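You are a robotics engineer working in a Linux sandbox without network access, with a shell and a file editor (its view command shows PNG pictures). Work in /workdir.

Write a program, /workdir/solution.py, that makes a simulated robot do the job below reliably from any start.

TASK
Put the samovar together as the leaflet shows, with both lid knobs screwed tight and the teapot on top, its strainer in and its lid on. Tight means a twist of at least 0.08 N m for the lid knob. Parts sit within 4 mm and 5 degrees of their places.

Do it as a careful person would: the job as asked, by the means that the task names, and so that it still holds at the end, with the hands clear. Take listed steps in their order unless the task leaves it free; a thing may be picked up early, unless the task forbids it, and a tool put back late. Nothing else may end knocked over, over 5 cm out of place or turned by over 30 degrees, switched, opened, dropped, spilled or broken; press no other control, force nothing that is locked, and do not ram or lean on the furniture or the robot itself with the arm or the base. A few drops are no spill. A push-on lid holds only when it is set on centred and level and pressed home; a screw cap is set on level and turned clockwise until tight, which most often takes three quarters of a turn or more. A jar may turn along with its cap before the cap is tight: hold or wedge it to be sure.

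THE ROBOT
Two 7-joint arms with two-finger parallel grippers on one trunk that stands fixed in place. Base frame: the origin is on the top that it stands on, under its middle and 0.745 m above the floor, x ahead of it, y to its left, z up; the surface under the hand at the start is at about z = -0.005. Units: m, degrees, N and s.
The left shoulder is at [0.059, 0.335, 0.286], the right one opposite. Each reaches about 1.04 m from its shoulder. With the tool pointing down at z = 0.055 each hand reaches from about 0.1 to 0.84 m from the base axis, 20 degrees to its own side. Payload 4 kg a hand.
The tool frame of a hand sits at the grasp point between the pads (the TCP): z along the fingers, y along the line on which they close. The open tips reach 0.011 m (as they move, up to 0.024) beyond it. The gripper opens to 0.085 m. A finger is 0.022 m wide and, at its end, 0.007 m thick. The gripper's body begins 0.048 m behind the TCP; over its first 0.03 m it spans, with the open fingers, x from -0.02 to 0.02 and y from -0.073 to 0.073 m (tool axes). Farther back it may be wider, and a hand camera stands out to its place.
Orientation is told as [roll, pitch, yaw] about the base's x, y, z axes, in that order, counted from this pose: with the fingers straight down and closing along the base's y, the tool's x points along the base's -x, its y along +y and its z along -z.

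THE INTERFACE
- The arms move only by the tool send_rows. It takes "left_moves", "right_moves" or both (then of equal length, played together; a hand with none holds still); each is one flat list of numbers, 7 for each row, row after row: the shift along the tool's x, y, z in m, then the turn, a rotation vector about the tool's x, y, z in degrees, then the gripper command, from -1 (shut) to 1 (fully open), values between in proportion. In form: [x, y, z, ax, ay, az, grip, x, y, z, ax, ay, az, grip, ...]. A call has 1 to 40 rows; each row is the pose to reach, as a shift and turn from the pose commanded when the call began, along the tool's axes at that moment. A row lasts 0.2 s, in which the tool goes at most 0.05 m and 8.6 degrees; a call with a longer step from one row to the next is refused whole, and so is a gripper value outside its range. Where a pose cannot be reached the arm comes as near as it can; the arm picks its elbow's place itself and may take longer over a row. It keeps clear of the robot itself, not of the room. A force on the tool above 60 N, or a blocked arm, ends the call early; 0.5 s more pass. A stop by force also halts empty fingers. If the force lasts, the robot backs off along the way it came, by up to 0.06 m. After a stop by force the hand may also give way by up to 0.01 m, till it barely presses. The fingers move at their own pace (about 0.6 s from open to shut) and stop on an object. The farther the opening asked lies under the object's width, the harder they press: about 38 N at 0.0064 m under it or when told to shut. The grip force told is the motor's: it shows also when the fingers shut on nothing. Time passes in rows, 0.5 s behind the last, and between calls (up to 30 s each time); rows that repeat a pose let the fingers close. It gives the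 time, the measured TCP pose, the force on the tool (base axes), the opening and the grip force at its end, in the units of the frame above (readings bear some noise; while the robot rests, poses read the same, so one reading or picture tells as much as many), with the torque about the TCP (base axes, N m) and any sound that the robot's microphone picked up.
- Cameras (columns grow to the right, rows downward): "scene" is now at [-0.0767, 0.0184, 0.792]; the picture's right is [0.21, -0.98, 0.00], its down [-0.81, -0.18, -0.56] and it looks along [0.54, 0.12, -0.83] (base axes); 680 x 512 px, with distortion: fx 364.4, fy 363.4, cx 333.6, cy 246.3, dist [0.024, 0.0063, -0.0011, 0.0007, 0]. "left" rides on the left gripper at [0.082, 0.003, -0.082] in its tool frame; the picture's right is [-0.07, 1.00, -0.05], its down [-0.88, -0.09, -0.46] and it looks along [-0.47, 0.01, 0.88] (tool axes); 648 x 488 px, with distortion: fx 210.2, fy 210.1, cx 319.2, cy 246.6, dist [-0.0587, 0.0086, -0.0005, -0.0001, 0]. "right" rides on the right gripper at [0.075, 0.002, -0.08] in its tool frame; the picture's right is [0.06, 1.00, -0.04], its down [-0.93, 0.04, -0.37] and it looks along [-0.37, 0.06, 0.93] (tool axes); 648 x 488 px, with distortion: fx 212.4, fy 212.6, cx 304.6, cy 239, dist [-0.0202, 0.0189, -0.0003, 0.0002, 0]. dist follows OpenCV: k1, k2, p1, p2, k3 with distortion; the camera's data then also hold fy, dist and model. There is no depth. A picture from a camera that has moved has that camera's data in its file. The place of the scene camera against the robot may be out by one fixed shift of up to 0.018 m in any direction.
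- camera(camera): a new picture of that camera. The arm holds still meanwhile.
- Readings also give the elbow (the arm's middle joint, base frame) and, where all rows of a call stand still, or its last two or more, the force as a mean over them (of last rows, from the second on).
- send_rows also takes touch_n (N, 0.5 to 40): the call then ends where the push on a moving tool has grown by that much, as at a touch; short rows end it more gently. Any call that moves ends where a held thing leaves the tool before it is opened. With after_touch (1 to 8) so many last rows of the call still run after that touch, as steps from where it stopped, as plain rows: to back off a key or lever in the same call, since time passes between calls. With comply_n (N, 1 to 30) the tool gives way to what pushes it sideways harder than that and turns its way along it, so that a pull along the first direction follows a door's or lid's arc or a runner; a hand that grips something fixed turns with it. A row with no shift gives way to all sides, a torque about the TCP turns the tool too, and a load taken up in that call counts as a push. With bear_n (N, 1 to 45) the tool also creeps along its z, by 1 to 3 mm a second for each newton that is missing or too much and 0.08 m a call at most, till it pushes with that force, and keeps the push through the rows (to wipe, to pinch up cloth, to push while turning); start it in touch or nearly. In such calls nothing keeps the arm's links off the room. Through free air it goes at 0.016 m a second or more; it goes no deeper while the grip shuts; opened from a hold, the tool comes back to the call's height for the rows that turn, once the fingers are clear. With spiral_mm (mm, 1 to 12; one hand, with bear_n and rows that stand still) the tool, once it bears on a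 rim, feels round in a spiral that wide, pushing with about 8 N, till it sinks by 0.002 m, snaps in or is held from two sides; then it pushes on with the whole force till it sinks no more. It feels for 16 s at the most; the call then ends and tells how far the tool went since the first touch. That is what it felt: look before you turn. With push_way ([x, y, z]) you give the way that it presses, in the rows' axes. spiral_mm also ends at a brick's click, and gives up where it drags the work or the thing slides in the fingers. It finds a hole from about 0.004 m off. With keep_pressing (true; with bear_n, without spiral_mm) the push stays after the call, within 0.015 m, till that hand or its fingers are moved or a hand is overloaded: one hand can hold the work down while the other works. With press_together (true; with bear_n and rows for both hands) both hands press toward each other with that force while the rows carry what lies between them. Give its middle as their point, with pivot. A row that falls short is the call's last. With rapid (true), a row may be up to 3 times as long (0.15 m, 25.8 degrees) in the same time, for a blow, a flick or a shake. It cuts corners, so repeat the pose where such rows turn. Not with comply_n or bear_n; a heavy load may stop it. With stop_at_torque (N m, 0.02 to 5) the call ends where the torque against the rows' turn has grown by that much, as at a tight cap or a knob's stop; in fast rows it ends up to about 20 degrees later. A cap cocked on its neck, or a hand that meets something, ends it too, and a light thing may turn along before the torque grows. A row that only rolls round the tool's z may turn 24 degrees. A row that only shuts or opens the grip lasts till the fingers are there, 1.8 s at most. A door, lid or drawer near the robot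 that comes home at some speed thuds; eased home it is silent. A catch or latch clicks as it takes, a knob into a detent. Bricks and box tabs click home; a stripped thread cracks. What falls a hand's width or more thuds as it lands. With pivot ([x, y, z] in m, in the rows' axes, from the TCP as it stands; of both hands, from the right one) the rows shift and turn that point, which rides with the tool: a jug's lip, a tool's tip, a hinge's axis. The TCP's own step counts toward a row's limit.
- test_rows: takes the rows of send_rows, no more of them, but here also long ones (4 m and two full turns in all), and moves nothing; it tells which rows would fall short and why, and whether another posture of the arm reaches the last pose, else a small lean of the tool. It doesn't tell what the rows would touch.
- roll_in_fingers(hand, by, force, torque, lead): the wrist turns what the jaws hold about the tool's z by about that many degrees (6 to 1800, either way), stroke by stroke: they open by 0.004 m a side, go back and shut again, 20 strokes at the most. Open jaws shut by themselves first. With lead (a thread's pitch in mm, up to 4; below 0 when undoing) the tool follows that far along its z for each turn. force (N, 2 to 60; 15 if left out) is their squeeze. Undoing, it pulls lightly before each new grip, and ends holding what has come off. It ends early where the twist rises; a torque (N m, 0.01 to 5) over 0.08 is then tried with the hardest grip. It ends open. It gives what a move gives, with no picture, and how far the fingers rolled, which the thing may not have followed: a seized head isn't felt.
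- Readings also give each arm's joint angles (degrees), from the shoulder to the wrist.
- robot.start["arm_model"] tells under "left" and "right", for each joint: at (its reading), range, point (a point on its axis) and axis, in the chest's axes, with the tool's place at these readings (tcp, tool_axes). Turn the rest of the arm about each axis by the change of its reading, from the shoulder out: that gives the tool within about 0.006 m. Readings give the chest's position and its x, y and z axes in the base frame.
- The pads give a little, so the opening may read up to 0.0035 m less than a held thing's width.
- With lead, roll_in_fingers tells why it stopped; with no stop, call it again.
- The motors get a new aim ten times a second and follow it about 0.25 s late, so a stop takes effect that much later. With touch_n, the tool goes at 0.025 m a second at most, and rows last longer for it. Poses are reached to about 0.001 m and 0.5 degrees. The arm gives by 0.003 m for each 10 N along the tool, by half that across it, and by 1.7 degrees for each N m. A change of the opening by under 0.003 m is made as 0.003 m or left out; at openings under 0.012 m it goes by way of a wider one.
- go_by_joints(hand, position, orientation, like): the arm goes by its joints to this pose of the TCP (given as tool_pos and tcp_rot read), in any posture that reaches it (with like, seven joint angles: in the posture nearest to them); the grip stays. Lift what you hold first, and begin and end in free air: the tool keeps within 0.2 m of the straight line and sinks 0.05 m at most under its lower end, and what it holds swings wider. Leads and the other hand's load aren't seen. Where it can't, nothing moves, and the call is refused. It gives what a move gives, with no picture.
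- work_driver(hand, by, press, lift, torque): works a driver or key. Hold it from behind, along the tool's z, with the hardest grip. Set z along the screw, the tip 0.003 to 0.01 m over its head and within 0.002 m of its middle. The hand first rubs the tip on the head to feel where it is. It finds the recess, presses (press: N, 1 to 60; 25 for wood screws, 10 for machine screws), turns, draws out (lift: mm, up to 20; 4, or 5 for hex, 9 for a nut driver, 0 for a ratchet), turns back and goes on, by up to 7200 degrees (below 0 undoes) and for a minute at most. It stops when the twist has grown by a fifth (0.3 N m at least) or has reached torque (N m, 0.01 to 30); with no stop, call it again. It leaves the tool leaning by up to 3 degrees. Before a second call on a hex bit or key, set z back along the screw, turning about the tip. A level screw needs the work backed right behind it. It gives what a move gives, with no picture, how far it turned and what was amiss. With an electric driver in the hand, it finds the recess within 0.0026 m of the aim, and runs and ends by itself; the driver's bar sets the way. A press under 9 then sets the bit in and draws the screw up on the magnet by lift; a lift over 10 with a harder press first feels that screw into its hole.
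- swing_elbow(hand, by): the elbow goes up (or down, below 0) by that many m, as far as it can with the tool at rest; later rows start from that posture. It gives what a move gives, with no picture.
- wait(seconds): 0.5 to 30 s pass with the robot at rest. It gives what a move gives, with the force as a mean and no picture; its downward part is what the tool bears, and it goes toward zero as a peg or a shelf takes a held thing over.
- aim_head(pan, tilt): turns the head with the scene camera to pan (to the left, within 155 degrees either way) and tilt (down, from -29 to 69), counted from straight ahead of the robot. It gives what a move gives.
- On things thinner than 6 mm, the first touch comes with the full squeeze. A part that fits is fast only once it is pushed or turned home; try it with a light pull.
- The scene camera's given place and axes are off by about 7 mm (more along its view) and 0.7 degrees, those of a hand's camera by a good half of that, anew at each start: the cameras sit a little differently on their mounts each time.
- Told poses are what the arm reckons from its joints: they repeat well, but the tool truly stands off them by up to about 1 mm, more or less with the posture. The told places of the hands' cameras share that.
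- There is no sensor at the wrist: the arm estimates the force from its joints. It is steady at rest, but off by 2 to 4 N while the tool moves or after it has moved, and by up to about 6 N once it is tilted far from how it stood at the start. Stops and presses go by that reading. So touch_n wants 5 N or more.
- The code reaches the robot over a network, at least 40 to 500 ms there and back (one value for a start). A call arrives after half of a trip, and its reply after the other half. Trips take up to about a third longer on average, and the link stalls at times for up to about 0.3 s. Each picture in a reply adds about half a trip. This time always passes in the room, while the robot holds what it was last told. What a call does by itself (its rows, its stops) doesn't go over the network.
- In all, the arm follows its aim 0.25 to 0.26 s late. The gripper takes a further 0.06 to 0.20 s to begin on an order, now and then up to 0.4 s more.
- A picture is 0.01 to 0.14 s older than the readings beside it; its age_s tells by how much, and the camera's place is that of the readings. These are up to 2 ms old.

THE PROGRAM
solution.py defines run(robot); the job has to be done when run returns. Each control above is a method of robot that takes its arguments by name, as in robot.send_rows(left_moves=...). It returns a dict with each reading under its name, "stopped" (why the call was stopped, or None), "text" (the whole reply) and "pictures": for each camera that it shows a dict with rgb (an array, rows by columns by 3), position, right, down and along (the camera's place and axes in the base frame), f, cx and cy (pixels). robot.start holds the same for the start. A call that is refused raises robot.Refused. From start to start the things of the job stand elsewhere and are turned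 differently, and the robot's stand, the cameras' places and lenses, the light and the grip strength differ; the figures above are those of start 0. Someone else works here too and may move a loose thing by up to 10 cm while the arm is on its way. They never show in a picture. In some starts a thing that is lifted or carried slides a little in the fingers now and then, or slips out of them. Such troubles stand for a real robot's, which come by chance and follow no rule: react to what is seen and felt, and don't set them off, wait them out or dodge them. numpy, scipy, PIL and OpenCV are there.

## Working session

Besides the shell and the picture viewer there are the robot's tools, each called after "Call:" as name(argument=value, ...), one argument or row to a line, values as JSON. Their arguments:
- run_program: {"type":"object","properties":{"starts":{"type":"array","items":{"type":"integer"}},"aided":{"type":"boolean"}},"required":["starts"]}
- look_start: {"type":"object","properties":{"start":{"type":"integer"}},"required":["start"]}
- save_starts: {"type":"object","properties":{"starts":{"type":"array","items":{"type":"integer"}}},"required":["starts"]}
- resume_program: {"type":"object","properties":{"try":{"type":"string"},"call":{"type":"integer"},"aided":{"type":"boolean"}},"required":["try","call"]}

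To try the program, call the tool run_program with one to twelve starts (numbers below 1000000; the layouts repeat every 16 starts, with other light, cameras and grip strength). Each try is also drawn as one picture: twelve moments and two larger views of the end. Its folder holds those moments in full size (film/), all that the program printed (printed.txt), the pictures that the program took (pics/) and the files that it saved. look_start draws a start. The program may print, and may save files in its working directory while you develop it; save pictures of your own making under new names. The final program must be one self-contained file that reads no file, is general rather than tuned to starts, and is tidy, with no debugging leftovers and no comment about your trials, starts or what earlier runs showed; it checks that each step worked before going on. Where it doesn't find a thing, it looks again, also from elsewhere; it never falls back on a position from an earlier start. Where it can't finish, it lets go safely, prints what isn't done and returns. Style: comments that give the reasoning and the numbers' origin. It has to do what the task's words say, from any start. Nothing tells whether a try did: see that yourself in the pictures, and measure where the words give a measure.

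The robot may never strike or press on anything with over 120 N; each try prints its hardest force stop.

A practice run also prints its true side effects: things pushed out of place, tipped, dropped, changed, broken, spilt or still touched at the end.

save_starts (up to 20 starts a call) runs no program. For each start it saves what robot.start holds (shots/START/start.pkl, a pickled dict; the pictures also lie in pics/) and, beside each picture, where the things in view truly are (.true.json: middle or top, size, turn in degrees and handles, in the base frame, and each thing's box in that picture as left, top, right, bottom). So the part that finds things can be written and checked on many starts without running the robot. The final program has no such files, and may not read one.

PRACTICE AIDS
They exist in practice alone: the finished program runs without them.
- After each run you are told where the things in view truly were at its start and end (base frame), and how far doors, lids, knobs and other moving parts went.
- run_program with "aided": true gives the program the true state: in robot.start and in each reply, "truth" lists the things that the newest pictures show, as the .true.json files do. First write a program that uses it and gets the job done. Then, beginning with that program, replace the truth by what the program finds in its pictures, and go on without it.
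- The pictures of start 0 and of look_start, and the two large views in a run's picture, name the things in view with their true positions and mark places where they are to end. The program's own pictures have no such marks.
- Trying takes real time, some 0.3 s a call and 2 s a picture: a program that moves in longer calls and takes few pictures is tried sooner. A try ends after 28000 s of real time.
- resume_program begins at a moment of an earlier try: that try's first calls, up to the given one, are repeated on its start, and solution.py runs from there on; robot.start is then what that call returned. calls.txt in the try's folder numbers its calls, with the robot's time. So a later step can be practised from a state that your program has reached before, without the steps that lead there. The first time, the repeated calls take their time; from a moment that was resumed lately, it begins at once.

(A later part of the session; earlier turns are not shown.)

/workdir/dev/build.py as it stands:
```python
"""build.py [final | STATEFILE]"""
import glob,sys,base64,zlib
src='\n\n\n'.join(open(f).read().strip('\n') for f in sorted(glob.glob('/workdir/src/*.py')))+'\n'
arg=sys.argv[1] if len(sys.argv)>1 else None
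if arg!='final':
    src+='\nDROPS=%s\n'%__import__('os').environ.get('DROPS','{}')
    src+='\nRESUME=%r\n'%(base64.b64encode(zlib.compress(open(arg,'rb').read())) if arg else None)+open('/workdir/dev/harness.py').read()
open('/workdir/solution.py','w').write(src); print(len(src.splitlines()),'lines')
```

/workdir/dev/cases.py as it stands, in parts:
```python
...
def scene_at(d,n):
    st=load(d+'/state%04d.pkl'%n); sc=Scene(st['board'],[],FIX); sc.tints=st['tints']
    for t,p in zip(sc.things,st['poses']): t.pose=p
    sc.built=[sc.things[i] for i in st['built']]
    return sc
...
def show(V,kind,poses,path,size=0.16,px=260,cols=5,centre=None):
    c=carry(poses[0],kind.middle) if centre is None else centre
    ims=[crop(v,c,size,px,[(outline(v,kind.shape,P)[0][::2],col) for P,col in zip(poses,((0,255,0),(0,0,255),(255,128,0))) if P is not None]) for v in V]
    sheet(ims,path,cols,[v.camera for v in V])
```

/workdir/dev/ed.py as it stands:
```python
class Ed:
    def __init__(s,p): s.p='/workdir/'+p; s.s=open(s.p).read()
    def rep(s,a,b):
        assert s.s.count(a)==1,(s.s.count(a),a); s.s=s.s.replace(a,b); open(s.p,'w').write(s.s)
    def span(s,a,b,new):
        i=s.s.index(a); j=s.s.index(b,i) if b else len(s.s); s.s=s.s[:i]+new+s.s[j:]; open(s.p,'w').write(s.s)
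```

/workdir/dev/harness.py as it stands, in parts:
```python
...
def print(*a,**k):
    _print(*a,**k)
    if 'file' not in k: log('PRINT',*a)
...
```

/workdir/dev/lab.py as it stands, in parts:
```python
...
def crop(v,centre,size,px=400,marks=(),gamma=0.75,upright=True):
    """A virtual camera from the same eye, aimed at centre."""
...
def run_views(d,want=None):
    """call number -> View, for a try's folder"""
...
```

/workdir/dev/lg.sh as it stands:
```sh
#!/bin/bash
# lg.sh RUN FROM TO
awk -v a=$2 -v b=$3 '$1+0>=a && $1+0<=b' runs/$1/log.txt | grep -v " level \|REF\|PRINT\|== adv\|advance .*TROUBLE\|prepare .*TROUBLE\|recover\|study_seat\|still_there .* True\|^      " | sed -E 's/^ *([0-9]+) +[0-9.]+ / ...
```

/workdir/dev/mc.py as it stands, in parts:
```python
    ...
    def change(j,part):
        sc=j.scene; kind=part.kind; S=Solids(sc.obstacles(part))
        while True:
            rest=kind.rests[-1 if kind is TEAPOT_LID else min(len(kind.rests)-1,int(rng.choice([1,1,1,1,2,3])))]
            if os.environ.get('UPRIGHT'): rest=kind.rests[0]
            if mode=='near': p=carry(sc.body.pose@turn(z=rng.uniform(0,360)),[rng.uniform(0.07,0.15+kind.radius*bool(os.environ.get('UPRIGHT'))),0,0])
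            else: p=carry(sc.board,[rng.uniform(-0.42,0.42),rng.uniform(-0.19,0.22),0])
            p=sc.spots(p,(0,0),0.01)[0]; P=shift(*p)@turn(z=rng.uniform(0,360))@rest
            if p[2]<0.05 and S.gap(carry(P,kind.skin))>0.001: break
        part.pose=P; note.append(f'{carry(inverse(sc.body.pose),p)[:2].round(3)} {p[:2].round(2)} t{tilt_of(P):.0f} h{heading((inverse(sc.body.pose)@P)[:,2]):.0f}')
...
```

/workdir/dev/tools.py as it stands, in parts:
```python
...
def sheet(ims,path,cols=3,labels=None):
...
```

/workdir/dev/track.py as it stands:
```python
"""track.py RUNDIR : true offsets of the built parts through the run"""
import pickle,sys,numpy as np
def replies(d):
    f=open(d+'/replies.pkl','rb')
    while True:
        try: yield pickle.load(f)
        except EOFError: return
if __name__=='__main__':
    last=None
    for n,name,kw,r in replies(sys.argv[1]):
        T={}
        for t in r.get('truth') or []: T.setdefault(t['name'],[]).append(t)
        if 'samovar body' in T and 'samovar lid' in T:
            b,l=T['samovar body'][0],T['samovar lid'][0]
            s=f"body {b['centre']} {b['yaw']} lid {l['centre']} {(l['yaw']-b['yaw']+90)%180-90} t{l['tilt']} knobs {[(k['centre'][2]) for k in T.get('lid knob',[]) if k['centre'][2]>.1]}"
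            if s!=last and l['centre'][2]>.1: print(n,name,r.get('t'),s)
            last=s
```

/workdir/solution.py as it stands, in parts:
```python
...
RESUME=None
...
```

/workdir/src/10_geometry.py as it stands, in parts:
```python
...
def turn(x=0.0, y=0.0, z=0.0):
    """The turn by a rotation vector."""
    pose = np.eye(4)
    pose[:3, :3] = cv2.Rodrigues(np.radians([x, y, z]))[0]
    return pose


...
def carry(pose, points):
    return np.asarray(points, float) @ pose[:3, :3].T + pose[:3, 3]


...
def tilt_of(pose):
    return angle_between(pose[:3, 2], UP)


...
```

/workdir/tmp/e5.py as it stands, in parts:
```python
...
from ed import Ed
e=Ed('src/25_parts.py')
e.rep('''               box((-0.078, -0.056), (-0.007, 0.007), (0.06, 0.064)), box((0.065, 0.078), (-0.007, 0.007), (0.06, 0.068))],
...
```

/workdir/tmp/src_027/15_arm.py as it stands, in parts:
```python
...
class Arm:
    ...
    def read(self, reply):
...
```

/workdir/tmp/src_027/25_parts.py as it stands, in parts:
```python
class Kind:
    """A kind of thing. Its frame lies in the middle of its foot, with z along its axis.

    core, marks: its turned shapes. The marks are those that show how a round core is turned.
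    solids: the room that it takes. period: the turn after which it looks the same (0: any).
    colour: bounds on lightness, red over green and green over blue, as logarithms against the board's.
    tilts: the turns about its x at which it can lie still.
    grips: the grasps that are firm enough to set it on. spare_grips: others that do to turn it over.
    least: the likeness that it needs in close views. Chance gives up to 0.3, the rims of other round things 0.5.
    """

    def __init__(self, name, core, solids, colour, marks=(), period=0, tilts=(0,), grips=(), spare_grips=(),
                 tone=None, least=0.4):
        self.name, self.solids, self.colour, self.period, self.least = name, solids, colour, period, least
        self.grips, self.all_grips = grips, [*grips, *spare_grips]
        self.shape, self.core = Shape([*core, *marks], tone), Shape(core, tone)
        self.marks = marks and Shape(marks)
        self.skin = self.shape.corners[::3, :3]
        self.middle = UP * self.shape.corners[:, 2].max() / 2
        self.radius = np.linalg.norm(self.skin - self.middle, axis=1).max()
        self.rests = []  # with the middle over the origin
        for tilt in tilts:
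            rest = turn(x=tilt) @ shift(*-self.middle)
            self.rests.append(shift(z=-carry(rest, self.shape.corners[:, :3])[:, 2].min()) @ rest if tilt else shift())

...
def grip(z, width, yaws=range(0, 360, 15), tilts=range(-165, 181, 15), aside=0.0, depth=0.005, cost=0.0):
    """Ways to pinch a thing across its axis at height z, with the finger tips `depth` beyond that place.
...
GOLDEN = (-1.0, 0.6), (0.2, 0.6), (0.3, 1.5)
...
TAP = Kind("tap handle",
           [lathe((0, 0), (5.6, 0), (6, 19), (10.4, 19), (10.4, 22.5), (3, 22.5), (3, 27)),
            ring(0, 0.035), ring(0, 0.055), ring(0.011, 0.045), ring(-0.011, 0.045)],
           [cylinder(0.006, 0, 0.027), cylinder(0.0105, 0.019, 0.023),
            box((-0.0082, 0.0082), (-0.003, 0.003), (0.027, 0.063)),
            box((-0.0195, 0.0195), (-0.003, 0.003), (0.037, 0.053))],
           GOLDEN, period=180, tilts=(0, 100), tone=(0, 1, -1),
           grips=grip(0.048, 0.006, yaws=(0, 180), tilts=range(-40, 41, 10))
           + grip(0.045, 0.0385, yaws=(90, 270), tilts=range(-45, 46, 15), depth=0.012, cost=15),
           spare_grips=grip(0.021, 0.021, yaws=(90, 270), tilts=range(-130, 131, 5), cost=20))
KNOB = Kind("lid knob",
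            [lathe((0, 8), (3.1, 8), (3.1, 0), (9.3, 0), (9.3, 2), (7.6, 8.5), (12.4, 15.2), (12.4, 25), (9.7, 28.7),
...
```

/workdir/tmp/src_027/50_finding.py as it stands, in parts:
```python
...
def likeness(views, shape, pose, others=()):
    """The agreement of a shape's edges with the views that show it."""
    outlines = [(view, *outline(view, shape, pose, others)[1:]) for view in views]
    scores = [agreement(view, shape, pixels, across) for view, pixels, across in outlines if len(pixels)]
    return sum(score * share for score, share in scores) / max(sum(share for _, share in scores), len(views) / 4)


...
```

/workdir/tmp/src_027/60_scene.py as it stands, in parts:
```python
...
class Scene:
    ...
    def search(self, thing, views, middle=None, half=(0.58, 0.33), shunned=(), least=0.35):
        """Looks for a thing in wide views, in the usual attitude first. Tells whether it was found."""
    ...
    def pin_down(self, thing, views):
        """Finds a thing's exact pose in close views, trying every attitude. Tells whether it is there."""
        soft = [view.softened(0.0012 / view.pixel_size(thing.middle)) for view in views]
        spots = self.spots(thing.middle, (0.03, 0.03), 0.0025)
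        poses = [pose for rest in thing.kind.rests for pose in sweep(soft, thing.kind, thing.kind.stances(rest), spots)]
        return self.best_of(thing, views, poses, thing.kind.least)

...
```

View /workdir/tmp/x.png

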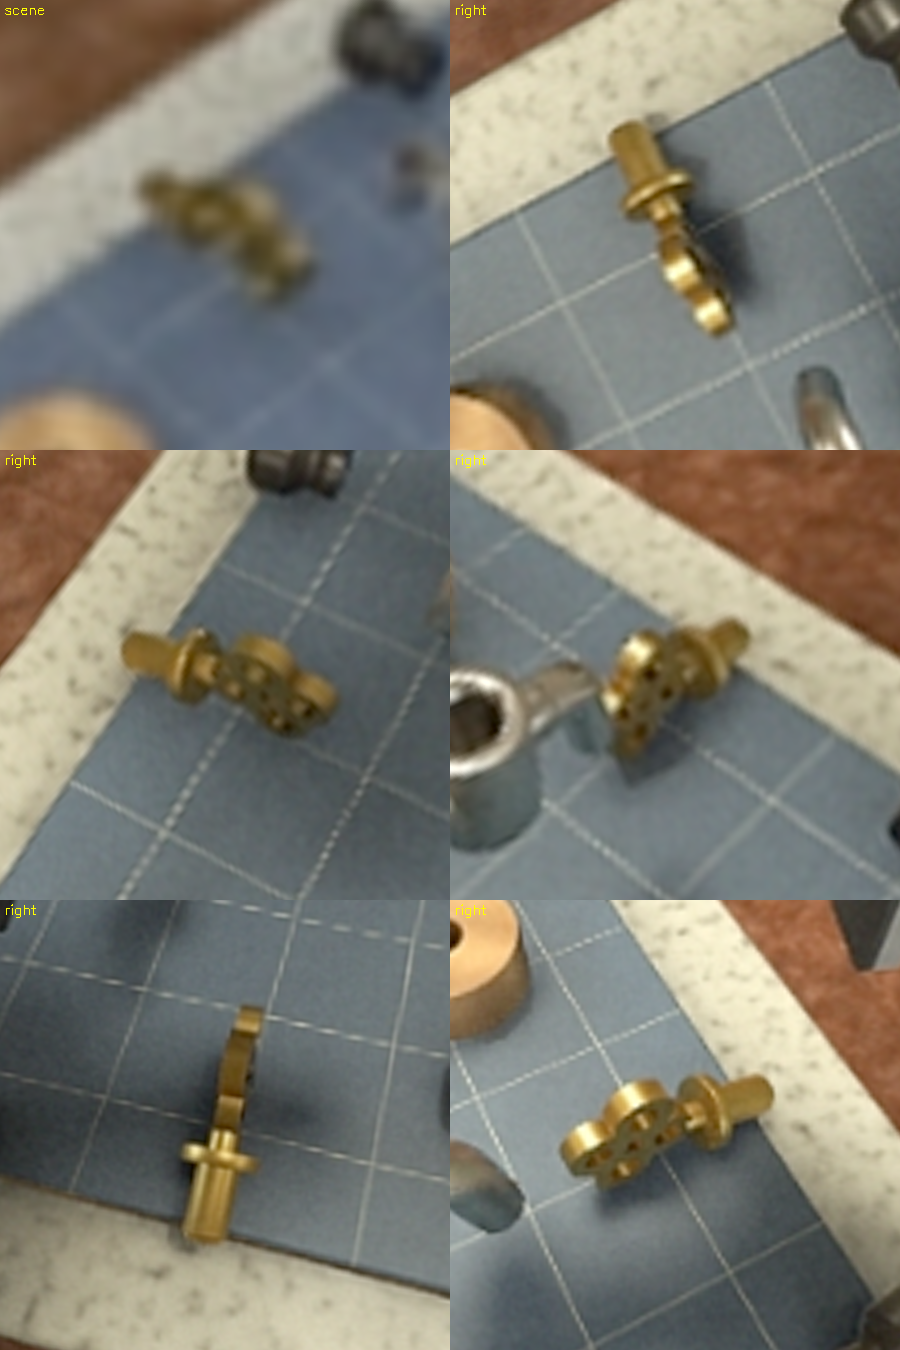

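```bash
cd /workdir && export OMP_NUM_THREADS=1 OPENBLAS_NUM_THREADS=1 && grep -h "close_on\|check_hold" runs/027_start273/log.txt | sed -E 's/ q\[.*//; s/  +/ /g' | cut -c1-140 | grep check_hold; echo; for f in runs/02[2-7]*/log.txt; do echo -n "$(echo $f | cut -c6-17) "; grep -A4 "close_on .* crown" $f | grep -o "tilt [0-9]*) ->  0.00[0-9]*\|left the tool\|moved.*\|practice" | sed -E 's/tilt //; s/\) -> +/:/; s/  +/ /g' | tr '\n' ' '; echo; done | cut -c1-150 | tail -45
```

```text
 57 140.6 check_hold right -> err[0.3 0.7 0.9] tilt 0.1/0 yaw -0.7 like 0.69 moved [ 0.1 -0.1 0.1] [-0. -0. 0.] 
 83 178.9 check_hold right -> err[-0.1 0.5 -0.2] tilt 0.1/0 yaw 0.3 like 0.71 moved [-0. -0.1 -0.1] [-0. 0.1 -0.1] 
 109 221.4 check_hold right -> err[-1. 1.1 0.2] tilt 90.1/90 like 0.86 moved [-0.1 -0.2 -0.2] [ 0. 0. -0.1] 
 134 259.1 check_hold right -> err[0.2 0.3 0.5] tilt 0.2/0 like 0.86 moved [-0.5 -0. -0.2] [ 0. -0. -0.1] 
 167 312.1 check_hold right -> err[-2.6 0.3 -1.3] tilt 0.3/2 like 0.90 moved [ 1.4 -0.1 1. ] [ 0. 0.2 -0. ] 
 236 467.4 check_hold right -> err[-0.3 0.1 0.7] tilt 89.9/90 like 0.85 moved [-0.1 -0.2 -0.1] [ 0. 0. -0.2] 
 260 503.8 check_hold right -> err[ 1.1 2.3 -0.2] tilt 0.0/1 like 0.85 moved [0.4 0.1 0.2] [-0. 0. 0.] 
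 293 555.5 check_hold right -> err[ 0.1 -0. 0.5] tilt 0.1/0 like 0.93 moved [-0.5 -0. -0.4] [-0. -0.1 -0. ] 
 509 921.5 check_hold right -> err[0. 0.9 0.5] tilt 0.2/0 like 0.73 moved [-1.2 0.2 0.1] [-0.1 0. -1. ] 
 532 961.0 check_hold right -> err[-0.5 0.2 -0.2] tilt 0.3/1 yaw 0.5 like 0.50 moved [ 0.1 -0.1 -0. ] [ 0. 0.2 -0.2] 
 557 1000.5 check_hold right -> err[-0.6 -0.5 0.7] tilt 0.2/0 like 0.76 moved [0.2 0. 0.1] [0. 0. 0.] 
 581 1049.6 check_hold right -> err[0.4 0.4 1.3] tilt 0.1/0 like 0.67 moved [0.5 0. 0.5] [0. 0.1 0. ] 

023_start228 0:0.0052 moved [-0.6 0.3 0.4] [-0.1 0. -0.5]  
023_start229 0:0.0052 moved [-0.7 0.4 0.3] [-0.1 0.1 -0.5]  
023_start230 0:0.0044 moved [0. 0. 0.1] [-0. 0. 0.]  
023_start231 0:0.0049 moved [-1.4 0.2 -0. ] [-0. -0. -1.1]  
023_start232 0:0.0053 moved [-1.7 0.4 0. ] [-0.1 -0.1 -1.3]  
023_start235 0:0.0052 moved [-0.3 0.1 -0. ] [-0. 0. -0.2]  
023_start236 0:0.0048 moved [-1.7 -0.1 -0.4] [ 0.1 0. -1.3]  
023_start238 0:0.0044 moved [0.1 0.1 0. ] [ 0. -0.1 0.1]  
023_start239 0:0.0052 moved [-0.4 0.3 0.2] [-0. -0.1 -0.3]  
024_start240 
024_start241 0:0.0052 moved [-1. 0.2 0.1] [-0. -0. -0.8]  
024_start243 0:0.004 practice practice practice moved [-0.3 0.1 -0. ] [-0. 0. 0.3]  0:0.0053 moved [-0.8 0.5 0.3] [-0.1 -0.1 -0.6]  
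024_start244 0:0.0045 moved [-0.5 0.1 -0. ] [-0. 0. -0.4]  
024_start245 0:0.0053 practice practice practice 0:0.004 moved [-0.6 0.4 0.3] [-0.1 0. -0.5]  
024_start246 
024_start247 0:0.0052 practice practice practice 10:0.0049 0:0.0043 moved [-1. 0.8 5.9] [-1. -0.4 -0.1]  
024_start248 0:0.0049 practice practice practice 0:0.0049 moved [0.1 0.2 0.2] [-0.1 -0.1 0.1]  
024_start249 0:0.0053 moved [-0.1 -0.1 0.1] [-0. 0. -0.1]  
024_start250 0:0.0053 practice practice practice 
024_start253 
024_start255 0:0.0048 practice practice practice 
026_start256 0:0.0044 moved [-0.9 0.8 3.9] [-0.5 0.4 -0.4]  
026_start257 
026_start258 0:0.0046 moved [-0.1 0.2 0.2] [-0.1 -0. -0. ]  
026_start259 0:0.0051 practice practice practice 0:0.0047 moved [0.1 0.3 0.3] [-0.1 -0. 0.1]  
026_start260 0:0.0053 moved [-0.5 0.2 0. ] [-0. 0. -0.4]  
026_start262 0:0.0048 moved [-1.4 -0. -0.1] [ 0. 0.1 -1.1]  
026_start263 0:0.0049 moved [-0.1 -0. 0.1] [-0.1 0.1 -0.1]  
026_start264 0:0.0044 moved [-0.8 0.8 0.7] [-0.2 -0.2 -0.6]  
026_start266 0:0.0044 left the tool left the tool left the tool 0:0.0044 left the tool left the tool left the tool 0:0.0039 moved [-1. 1.3 7.2] [-1.3 
026_start267 0:0.0052 moved [-0.8 -0.1 0.1] [-0. 0.1 -0.6]  
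026_start270 0:0.0049 moved [-1.5 -0.2 -0.3] [ 0.1 -0. -1.1]  
026_start271 0:0.0053 practice practice practice moved [-0.7 0.3 -0.3] [-0. 0.3 0.4]  0:0.0053 moved [-0.5 0.3 0.4] [-0.1 -0. -0.4]  
027_start259 0:0.0051 moved [-0.9 0.1 0.2] [-0.1 0. -0.7]  
027_start272 0:0.0044 moved [-0.7 0.4 0.3] [-0.1 -0. -0.5]  
027_start273 0:0.005 left the tool left the tool left the tool 0:0.005 left the tool left the tool left the tool 0:0.004 left the tool left the tool l
027_start274 0:0.0052 moved [-1.1 0.1 -0.1] [ 0. -0.1 -0.8]  
027_start276 0:0.0048 moved [-1.2 0.3 0.1] [-0.1 -0. -1. ]  
027_start277 0:0.004 moved [-0.1 0.2 0.2] [-0.1 0.1 -0.1]  
027_start279 0:0.0048 moved [-0.9 0.3 0.2] [-0.1 -0.1 -0.7]  
027_start280 0:0.0044 moved [-1.7 0.1 -0. ] [-0. -0.1 -1.3]  
027_start281 0:0.0051 moved [-0.6 0.5 0.4] [-0.2 -0.1 -0.4]  
027_start283 0:0.0043 moved [-0.4 -0.2 -0.4] [ 0.1 0. -0.3]  
027_start285 0:0.0053 moved [-0.3 0.1 0.1] [-0. -0. -0.2]  
027_start287 
```

```bash
cd /workdir && export OMP_NUM_THREADS=1 OPENBLAS_NUM_THREADS=1 && cat > tmp/b273.py <<'E'
exec(open('/workdir/dev/lab.py').read()); exec(open('/workdir/dev/cases.py').read())
d='runs/027_start273'
V=run_views(d,[346,375,405,445,478,506])
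sheet([crop(x,carry(x.tool,[0,0,0.018]),0.07,400) for x in V.values()],'tmp/x.png',3,[str(k) for k in V])
E
python3 tmp/b273.py
```

```text
(no output)
```

View /workdir/tmp/x.png

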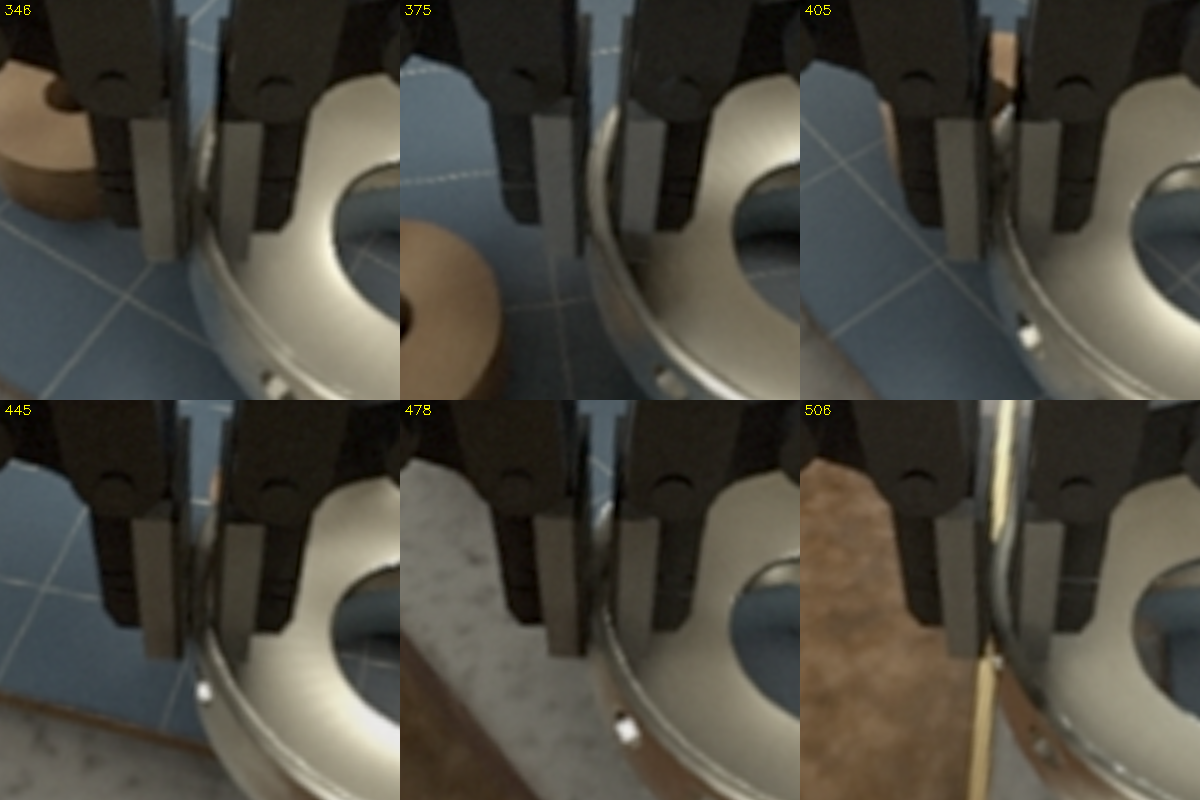

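```bash
cd /workdir && export OMP_NUM_THREADS=1 OPENBLAS_NUM_THREADS=1 && cat > tmp/e7.py <<'E'
import sys; sys.path.insert(0,'dev')
from ed import Ed
e=Ed('src/25_parts.py')
e.rep("    tilts: the turns about its x at which it can lie still.","    tilts: the turns about its x, or about x and y, at which it can lie still.")
e.rep("rest = turn(x=tilt) @","rest = turn(*np.ravel(tilt)) @")
e.rep('''           GOLDEN, period=180, tilts=(0, 100), tone=(0, 1, -1),
''','''           GOLDEN, period=180, tone=(0, 1, -1), tilts=(0, 100, (0, 72)),  # on its stem, flat, or on the bow's edge
''')
e.rep('''           spare_grips=grip(0.021, 0.021, yaws=(90, 270), tilts=range(-130, 131, 5), cost=20))''',
'''           spare_grips=grip(0.021, 0.021, yaws=(90, 270), tilts=range(-130, 131, 5), cost=20)
           + grip(0.045, 0.006, yaws=(0, 180), tilts=range(-120, 121, 10), cost=10))''')
E
python3 tmp/e7.py; cat dev/seekbench.py; python3 dev/seekbench.py 027_start287:53
```

```text
"""seekbench.py RUN:CALL ... (CALL = end of the recorded seek), or RUN for its first seek after each fall"""
exec(open('/workdir/dev/lab.py').read()); exec(open('/workdir/dev/cases.py').read())
for arg in sys.argv[1:]:
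    d,*want=arg.split(':'); d='runs/'+d; seen=[]
    for st,a,b,name,l in steps(d,'seek'):
        if want and str(b) not in want: continue
        V=list(run_views(d,range(a+1,b+1)).values()); sc=scene_at(d,st); t=thing_of(sc,name); P=true_of(sc,t,V)
        if P is None or len(V)<3: continue
        m=carry(P,t.kind.middle)
        if not want and any(math.dist(m,o)<0.004 and k==(len(V)>6) for o,k in seen): continue
        seen.append((m,len(V)>6)); t0=time.time(); t.pose=None
        low=sorted((round(float(likeness(s,o.kind.core,o.pose,sc.others(o))),2),o.kind.name) for o in sc.others() if o not in sc.samovar() for s in [[v for v in V if in_sight(v,o.middle[None],sc.samovar())]] if len(s)>2)[:1]
        old={o:o.middle for o in sc.others()}; sc.review(V); moved=[(o.kind.name,(error(o.kind,o.pose,truths(V))[0]).round().tolist()) for o in old if math.dist(o.middle,old[o])>1e-5]
        if m[2]<-0.1: m=np.array([0.5,0,0])
        ok=sc.search(t,V,m*[1,1,0]+[0.02,0.02,0],(0.2,0.2),least=0.2) if len(V)<=6 else sc.search(t,V,None,(0.68,0.45),least=0.2)
        print(d[5:],b,name,len(V),'true tilt %.0f'%tilt_of(P),'GONE'*bool(P[2,3]<-0.1),'->',ok and '%.0f mm tilt %.0f like %.2f'%(1000*math.dist(t.middle,m),tilt_of(t.pose),likeness(V,t.kind.core,t.pose,sc.others(t))),*low,*moved,'%.0fs'%(time.time()-t0),flush=True)
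```

```bash
cd /workdir && export OMP_NUM_THREADS=1 OPENBLAS_NUM_THREADS=1 && cat > tmp/b287.py <<'E'
exec(open('/workdir/dev/lab.py').read()); exec(open('/workdir/dev/cases.py').read())
d='runs/027_start287'
A=run_views(d,range(54,240)); print(list(A)[:30])
sc=scene_at(d,53); t=sc.tap
V=list(A.values())[:5]
print(sc.search(t,V,np.array([0.518,0.095,0]),(0.2,0.2)),t.pose is not None and (t.middle,tilt_of(t.pose),likeness(V,t.kind.shape,t.pose)))
V=[A[n] for n in (234,237)]
print(sc.pin_down(t,V),t.middle,tilt_of(t.pose),likeness(V,t.kind.shape,t.pose))
show(V,TAP,[t.pose],'tmp/x.png',0.1,450,2)
E
python3 tmp/b287.py; sed -i 's/int(rng.choice(\[1,1,1,1,2,3\]))/int(os.environ.get("REST") or rng.choice([1,1,1,1,2,3]))/' dev/mc.py; (REST=2 timeout 400 python3 dev/mc.py 0 far 0 16 > tmp/m5.txt & REST=2 timeout 400 python3 dev/mc.py 0 near 0 12 > tmp/m1.txt; wait); cat tmp/m5.txt tmp/m1.txt
```

```text
[56, 58, 60, 61, 63, 65, 67, 69, 71, 74, 76, 78, 83, 87, 89, 91, 94, 97, 99, 101, 104, 106, 108, 110, 112, 115, 119, 120, 122, 124]
True (array([0.5038, 0.0841, 0.0224]), 71.83150201327732, np.float64(0.6438523925494416))
True [0.5039 0.0847 0.0219] 71.8302555511016 0.7529070589835184
0 13 [-0.194 -0.233] [0.7  0.02] t72 h-132 122s cpu15 tape:r8/80w tape:l32/40 tape:l0/0w
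1 7 [-0.159 -0.076] [0.67 0.16] t72 h123 121s cpu18 tape:l18/90w tape:l32/40 tape:l0/0w
2 13 [-0.171  0.084] [ 0.47 -0.2 ] t72 h-105 119s cpu13 tape:l8/80w tape:l32/40 tape:l0/0w
3 12 [-0.342 -0.072] [ 0.69 -0.2 ] t72 h36 96s cpu3 tape:l32/40 tape:l0/0w
4 11 [0.007 0.152] [ 0.29 -0.15] t72 h-108 124s cpu11 tape:l8/80w tape:l32/40 tape:l0/0w
5 10 [-0.375 -0.093] [ 0.73 -0.26] t72 h7 86s cpu3 tape:r12/60w tape:r0/0w
6 7 [-0.133 -0.098] [0.65 0.18] t72 h-40 95s cpu5 tape:l12/60w tape:l0/0w
7 15 [-0.166 -0.135] [ 0.6  -0.08] t72 h-48 111s cpu19 PUSHr60/3 tape:r32/40 tape:r0/0w
8 11 [ 0.408 -0.115] [0.18 0.32] t72 h146 92s cpu5 tape:r42/30 tape:r0/0w
9 6 [0.18  0.127] [ 0.18 -0.02] t72 h173 105s cpu5 tape:l22/50w tape:r0/0w
10 12 [-0.247  0.09 ] [ 0.51 -0.25] t72 h-83 87s cpu3 tape:r32/40 tape:r0/0w
11 2 [-0.111 -0.04 ] [ 0.48 -0.07] t72 h110 104s cpu14 PUSHl40/3 tape:l42/30 tape:l0/0w
12 9 [ 0.374 -0.17 ] [0.21 0.31] t72 h-65 84s cpu3 tape:l42/30 tape:l0/0w
13 14 [0.298 0.084] [0.1  0.13] t72 h-45 25s cpu9 <no hand can take the tap handle where it lies>
14 2 [-0.118  0.039] [ 0.42 -0.12] t72 h-179 85s cpu3 tape:r32/40 tape:r0/0w
15 14 [ 0.265 -0.107] [0.25 0.25] t72 h-123 109s cpu17 PUSHl40/3 tape:l42/30 tape:l0/0w
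0 13 [ 0.055 -0.132] [0.44 0.11] t72 h80 24s cpu20 <no hand can take the tap handle where it lies>
1 7 [-0.039  0.096] [ 0.54 -0.  ] t72 h123 97s cpu6 tape:r32/40 tape:r15/15w
2 13 [-0.041  0.129] [ 0.34 -0.15] t72 h-105 119s cpu13 tape:l18/90w tape:l52/20 tape:l0/0w
3 12 [0.011 0.134] [ 0.29 -0.11] t72 h73 27s cpu23 <no hand can take the tap handle where it lies>
4 11 [-0.148 -0.011] [ 0.52 -0.13] t72 h-108 106s cpu12 PUSHr40/3 tape:r12/60w tape:r0/0w
5 10 [ 0.04  -0.104] [0.42 0.02] t72 h-37 88s cpu4 tape:r42/30 tape:r0/0w
6 7 [ 0.12 -0.01] [0.39 0.12] t72 h68 95s cpu5 tape:l52/20 tape:l0/0w
7 15 [ 0.105 -0.079] [0.36 0.05] t72 h-58 80s cpu4 tape:r22/50w tape:r0/0w
8 11 [ 0.095 -0.008] [0.34 0.03] t72 h146 24s cpu27 <no hand can take the tap handle where it lies>
9 6 [-0.027  0.115] [ 0.34 -0.15] t72 h143 105s cpu4 tape:l22/50w tape:r0/0w
10 12 [0.036 0.132] [ 0.28 -0.09] t72 h-83 144s cpu19 PUSHl20/3 tape:l18/90w tape:l42/30 tape:l0/0w
11 2 [-0.118  0.001] [ 0.45 -0.1 ] t72 h-118 105s cpu16 PUSHr40/3 tape:r32/40 tape:r0/0w
```

View /workdir/tmp/x.png

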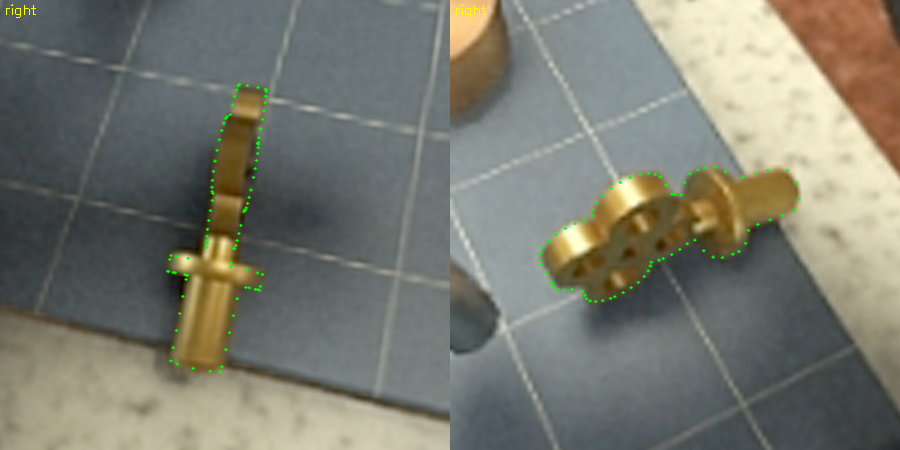

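```bash
cd /workdir && python3 dev/build.py runs/027_start287/state0053.pkl; sed -n 50,56p runs/027_start287/calls.txt | cut -c1-150
```

```text
2102 lines
50 130.9 s camera
51 132.4 s send_rows
52 134.0 s send_rows
53 134.9 s send_rows
54 137.9 s send_rows
55 138.7 s send_rows
56 138.7 s camera
```

Call:
resume_program(
  try="027_start287",
  call=53,
  aided=true,
)

```text
start 287: the program crashed; ended at 135 s after 0 calls; force stops 0; side effects: none; picture: runs/028_start287/film.png
truly, at the start (base frame, m): tap handle middle [0.528, 0.117, 0.03], turned -104.0 degrees; samovar lid middle [0.56, -0.231, 0.025], turned 162.0 degrees; samovar crown middle [0.357, 0.192, 0.032], turned -108.0 degrees; dotted teapot middle [0.147, 0.063, 0.043], turned 113.0 degrees; tea strainer middle [0.722, -0.101, 0.026], turned -73.0 degrees; teapot lid middle [0.242, 0.277, 0.021], turned -30.0 degrees; lid knob middle [0.63, -0.069, 0.019], turned -136.0 degrees; lid knob middle [0.575, 0.049, 0.019], turned -127.0 degrees; samovar body middle [0.414, -0.052, 0.087], turned 140.0 degrees; wooden block middle [0.417, 0.115, 0.017], turned -130.0 degrees; blue board middle [0.429, -0.033, 0.002], turned 140.0 degrees; samovar leaflet middle [0.455, -0.44, 0.13], turned 137.0 degrees
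truly, at the end (base frame, m): tap handle middle [0.505, 0.085, 0.021], turned -128.0 degrees; samovar lid middle [0.56, -0.231, 0.025], turned 162.0 degrees; samovar crown middle [0.357, 0.192, 0.032], turned -108.0 degrees; dotted teapot middle [0.147, 0.063, 0.043], turned 113.0 degrees; tea strainer middle [0.722, -0.101, 0.026], turned -73.0 degrees; teapot lid middle [0.242, 0.277, 0.021], turned -30.0 degrees; lid knob middle [0.63, -0.069, 0.019], turned -136.0 degrees; lid knob middle [0.575, 0.049, 0.019], turned -127.0 degrees; wooden block middle [0.417, 0.115, 0.017], turned -130.0 degrees; blue board middle [0.429, -0.033, 0.002], turned 140.0 degrees; samovar body middle [0.414, -0.052, 0.087], turned 140.0 degrees
Traceback (most recent call last):
  File "solution.py", line 2097, in run
    t0=time.time(); robot=Logged(robot); _S['rng']=np.random.default_rng(int(np.asarray(robot.start['pictures']['scene']['rgb'],np.int64).sum()))
                                                                                        ~~~~~~~~~~~~~~~~~~~~~~~^^^^^^^^^
KeyError: 'scene'
```

```bash
cd /workdir && cat > tmp/e8.py <<'E'
import sys; sys.path.insert(0,'dev')
from ed import Ed
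e=Ed('dev/harness.py')
e.rep("default_rng(int(np.asarray(robot.start['pictures']['scene']['rgb'],np.int64).sum()))","default_rng(1 if RESUME else int(np.asarray(robot.start['pictures']['scene']['rgb'],np.int64).sum()))")
E
python3 tmp/e8.py; python3 dev/build.py runs/027_start287/state0053.pkl
```

```text
2102 lines
```

Call:
resume_program(
  try="027_start287",
  call=53,
  aided=true,
)

```text
start 287: the program ran to its end; ended at 1047 s after 500 calls; force stops 0; side effects: none; picture: runs/029_start287/film.png
truly, at the start (base frame, m): tap handle middle [0.528, 0.117, 0.03], turned -104.0 degrees; samovar lid middle [0.56, -0.231, 0.025], turned 162.0 degrees; samovar crown middle [0.357, 0.192, 0.032], turned -108.0 degrees; dotted teapot middle [0.147, 0.063, 0.043], turned 113.0 degrees; tea strainer middle [0.722, -0.101, 0.026], turned -73.0 degrees; teapot lid middle [0.242, 0.277, 0.021], turned -30.0 degrees; lid knob middle [0.63, -0.069, 0.019], turned -136.0 degrees; lid knob middle [0.575, 0.049, 0.019], turned -127.0 degrees; samovar body middle [0.414, -0.052, 0.087], turned 140.0 degrees; wooden block middle [0.417, 0.115, 0.017], turned -130.0 degrees; blue board middle [0.429, -0.033, 0.002], turned 140.0 degrees; samovar leaflet middle [0.455, -0.44, 0.13], turned 137.0 degrees
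truly, at the end (base frame, m): tap handle middle [0.469, 0.014, 0.111], turned 139.0 degrees; samovar lid middle [0.39, -0.078, 0.178], turned 139.0 degrees; samovar crown middle [0.391, -0.078, 0.195], turned -156.0 degrees; dotted teapot middle [0.391, -0.078, 0.24], turned 139.0 degrees; tea strainer middle [0.392, -0.079, 0.265], turned -59.0 degrees; teapot lid middle [0.392, -0.08, 0.292], turned -69.0 degrees; lid knob middle [0.437, -0.119, 0.185], turned -98.0 degrees; lid knob middle [0.344, -0.037, 0.185], turned 32.0 degrees; gherkin middle [0.057, -0.629, 0.165], turned -90.0 degrees; samovar leaflet middle [0.455, -0.44, 0.13], turned 137.0 degrees; gherkin middle [0.041, -0.604, 0.167], turned -50.0 degrees; open gherkin jar middle [0.036, -0.625, 0.177], turned -130.0 degrees; gherkin middle [0.032, -0.645, 0.164], turned -130.0 degrees; gherkin middle [0.016, -0.621, 0.168], turned -10.0 degrees
Trouble: the tap handle hangs askew.
Trouble: the strainer is not where it was.
The samovar is put together.
```

```bash
cd /workdir && dev/lg.sh 029_start287 53 140
```

```text
81 seek tap handle -> err[-0.9 -1. 1.2] tilt 71.7/72 yaw 0.4 like 0.63 [27s]
88 study right tap handle -> err[-1.3 -0.2 0.9] tilt 72.0/72 yaw -0.3 at [0.503 0.085 0.022] like 0.68 
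88 prepare tap handle -> plan(-7 right grasp(w0.006 tilt 70) to [ 0.535 -0.013 0.012] tilt 72) False [14s]
94 close_on right tap handle grasp(w0.006 tilt 70) -> 0.006
99 check_hold right -> err[-0.4 -0.1 0.3] tilt 72.0/71 yaw -0.3 like 0.77 moved [-0.1 -0.4 -0.1] [ 0. 0. -0.6] 
102 lower right 0.0080 -> 0.0008 off [0.5 0.6]
110 study right tap handle -> err[-0.8 -0. 1.2] tilt 71.8/72 yaw 0.4 at [ 0.556 -0.033 0.022] like 0.74 
110 prepare tap handle -> plan(39 right grasp(w0.006 tilt 40) to [ 0.556 -0.034 0.006] tilt 0) False [3s]
118 close_on right tap handle grasp(w0.006 tilt 40) -> 0.006
124 check_hold right -> err[-0.3 0.3 1.4] tilt 0.1/0 yaw 0.3 like 0.80 moved [-0.2 -0.2 -0.1] [ 0. -0.1 -0.2] 
127 ! send_rows stopped in row 5 (right hand): the force on the tool changed by as much as was asked
127 lower right 0.0080 -> 0.0016 off [-0.2 -0.1]
```

View /workdir/runs/029_start287/film.png

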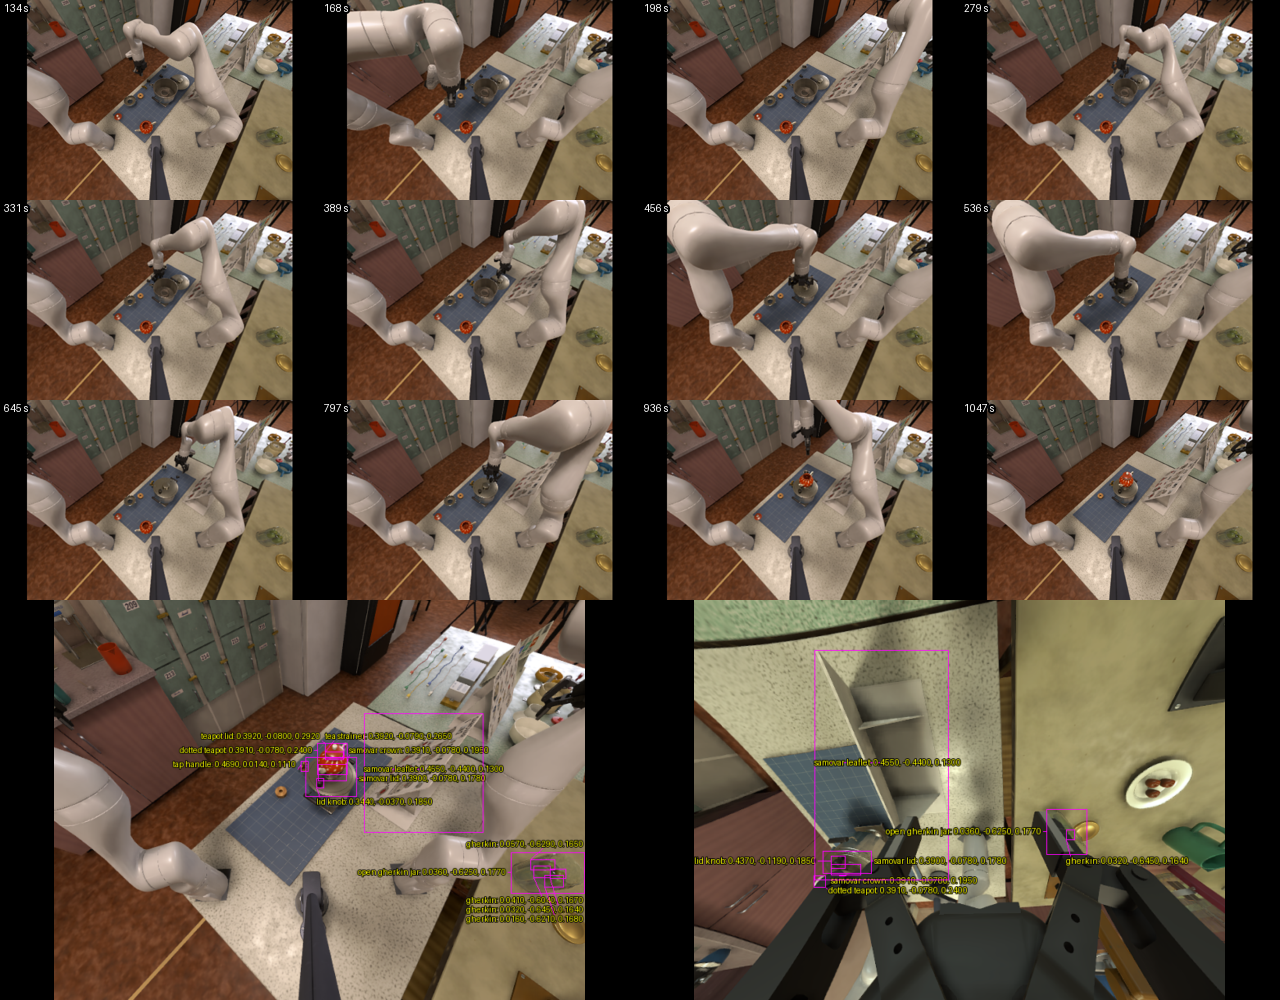

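```bash
cd /workdir && awk '$1>=128 && $1<=190' runs/029_start287/log.txt | grep -v "REF\|PRINT\|== adv" | sed -E 's/ q\[.*//; s/  +/ /g' | cut -c1-150; grep -l "hangs askew" runs/02*/log.txt
```

```text
 135 316.9 level body -> True err[-2.3 0.1 -0.8] tilt 0.0/0 yaw -0.7 like 0.67 
 135 316.9 study_seat right tap handle -> base err[-1.6 1.7 0. ] tilt 0.0/0 yaw -0.7 
 141 323.8 study right tap handle -> err[-1. 1.1 1.4] tilt 0.1/0 yaw -0.5 at [ 0.555 -0.034 0.04 ] like 0.78 
 141 323.8 prepare tap handle -> plan(103 right grasp(w0.0385 tilt 0) to [0.469 0.014 0.08 ] tilt 0) True 
 143 327.5 still_there tap handle True 0.8 mm like 0.85
 145 330.9 still_there tap handle True 0.5 mm like 0.87
 146 332.9 close_on right tap handle grasp(w0.0385 tilt 0) -> 0.0376
 150 335.9 check_hold right -> err[-1. -0.4 1.1] tilt 0.4/0 yaw 0.1 like 0.71 moved [ 0.1 -0.4 0. ] [-0. 0. 0.1] 
 150 335.9 still_there body True 2.6 mm like 0.61
 153 341.6 lower right 0.0280 -> 0.0003 off [0.1 0.1]
 159 349.3 level body -> True err[-1.6 0.6 -0.8] tilt 0.0/0 yaw -0.7 like 0.68 
 159 349.3 pin_askew tap handle True err[-0.6 -0.1 4.1] tilt 3.8/0 yaw -1.4 like 0.64
 159 349.3 level tap handle -> True err[-0.7 0.1 0.2] tilt 0.0/0 yaw -1.8 like 0.56 
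 159 349.3 inspect right tap handle TROUBLE the tap handle hangs askew like 0.56
 159 349.3 advance tap handle TROUBLE the tap handle hangs askew like 0.56
 159 349.3 recover -> 
 165 357.1 level body -> True err[-2.3 0. -0.8] tilt 0.0/0 yaw -0.7 like 0.67 
 165 357.1 study_seat right tap handle -> base err[-1.9 2. 0.6] tilt 0.0/0 yaw -0.7 
 165 357.1 prepare tap handle -> plan(107 right grasp(w0.0385 tilt 0) to [0.468 0.015 0.081] tilt 0) True 
 167 359.3 still_there tap handle True 1.1 mm like 0.75
 169 362.7 still_there tap handle True 2.4 mm like 0.79
 170 364.2 close_on right tap handle grasp(w0.0385 tilt 0) -> 0.038
 174 366.6 check_hold right -> err[-0.6 1. 3.4] tilt 1.9/4 yaw 0.0 like 0.69 moved [ 0.7 -0.9 2.1] [ 1.7 1.3 -1.7] 
 174 366.6 still_there body True 4.4 mm like 0.61
 177 372.3 lower right 0.0280 -> 0.0005 off [ 0.3 -0.4]
 183 380.0 level body -> True err[-2.1 -0.9 -0.8] tilt 0.0/0 yaw -0.4 like 0.69 
 183 380.0 pin_askew tap handle True err[-1.2 -0.2 2.5] tilt 3.8/0 yaw -1.6 like 0.63
 183 380.0 level tap handle -> True err[-1.4 0.2 0.2] tilt 0.0/0 yaw -0.8 like 0.58 
 183 380.0 inspect right tap handle -> tap:0.8/-1.4 
 187 386.5 study right lid -> err[ 0. 0.5 -0.1] tilt 0.1/0 yaw 0.2 at [ 0.56 -0.231 0.024] like 0.72 
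 187 386.5 prepare lid -> plan(123 right grasp(w0.048 tilt 0) to [ 0.389 -0.079 0.159] tilt 0) True 
 189 388.8 still_there lid True 0.7 mm like 0.70
runs/022_start211/log.txt
runs/022_start213/log.txt
runs/022_start214/log.txt
runs/022_start222/log.txt
runs/024_start243/log.txt
runs/024_start255/log.txt
runs/029_start287/log.txt
```

```bash
cd /workdir && grep -l Traceback runs/0[12]*/log.txt; python3 dev/build.py final && python3 -m pyflakes solution.py 2>&1 | head; awk 'length>120' solution.py; grep -n -i "start\b\|trial\|debug\|truth\|pickle\|open(" solution.py | cut -c1-140; cp solution.py tmp/final_030.py; cp -r src tmp/src_030
```

```text
1973 lines
python3.13: No module named pyflakes
221:        model = robot.start["arm_model"][name]
223:        self.shoulder = np.array([*points[0, :2], points[1, 2]]) + robot.start["chest position"]
235:        self.read(robot.start)
357:        over_start, rise = column(self.aim, self.joints[6] * self.signs[6])
369:                change = np.abs(over_goal[j] - over_start[i])
371:                postures = np.linspace(over_start[i], over_goal[j], count + 1)
456:        slope, ways, start = (r1 - r0) / height, points - eye, eye - foot
457:        level, climb = (start * axis).sum(1), ways @ axis.T
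461:        b = ways @ start.T - climb * (level + slope * radius)
462:        c = (start ** 2).sum(1) - level ** 2 - radius ** 2
1249:def best_plan(scene, arms, thing, start, goals, grasps):
1268:    tools, options = start @ np.reshape([grasp.pose for grasp in grasps], (-1, 4, 4)), []
1279:            worths += room_at(arm, start, grasp, GAPE)
```

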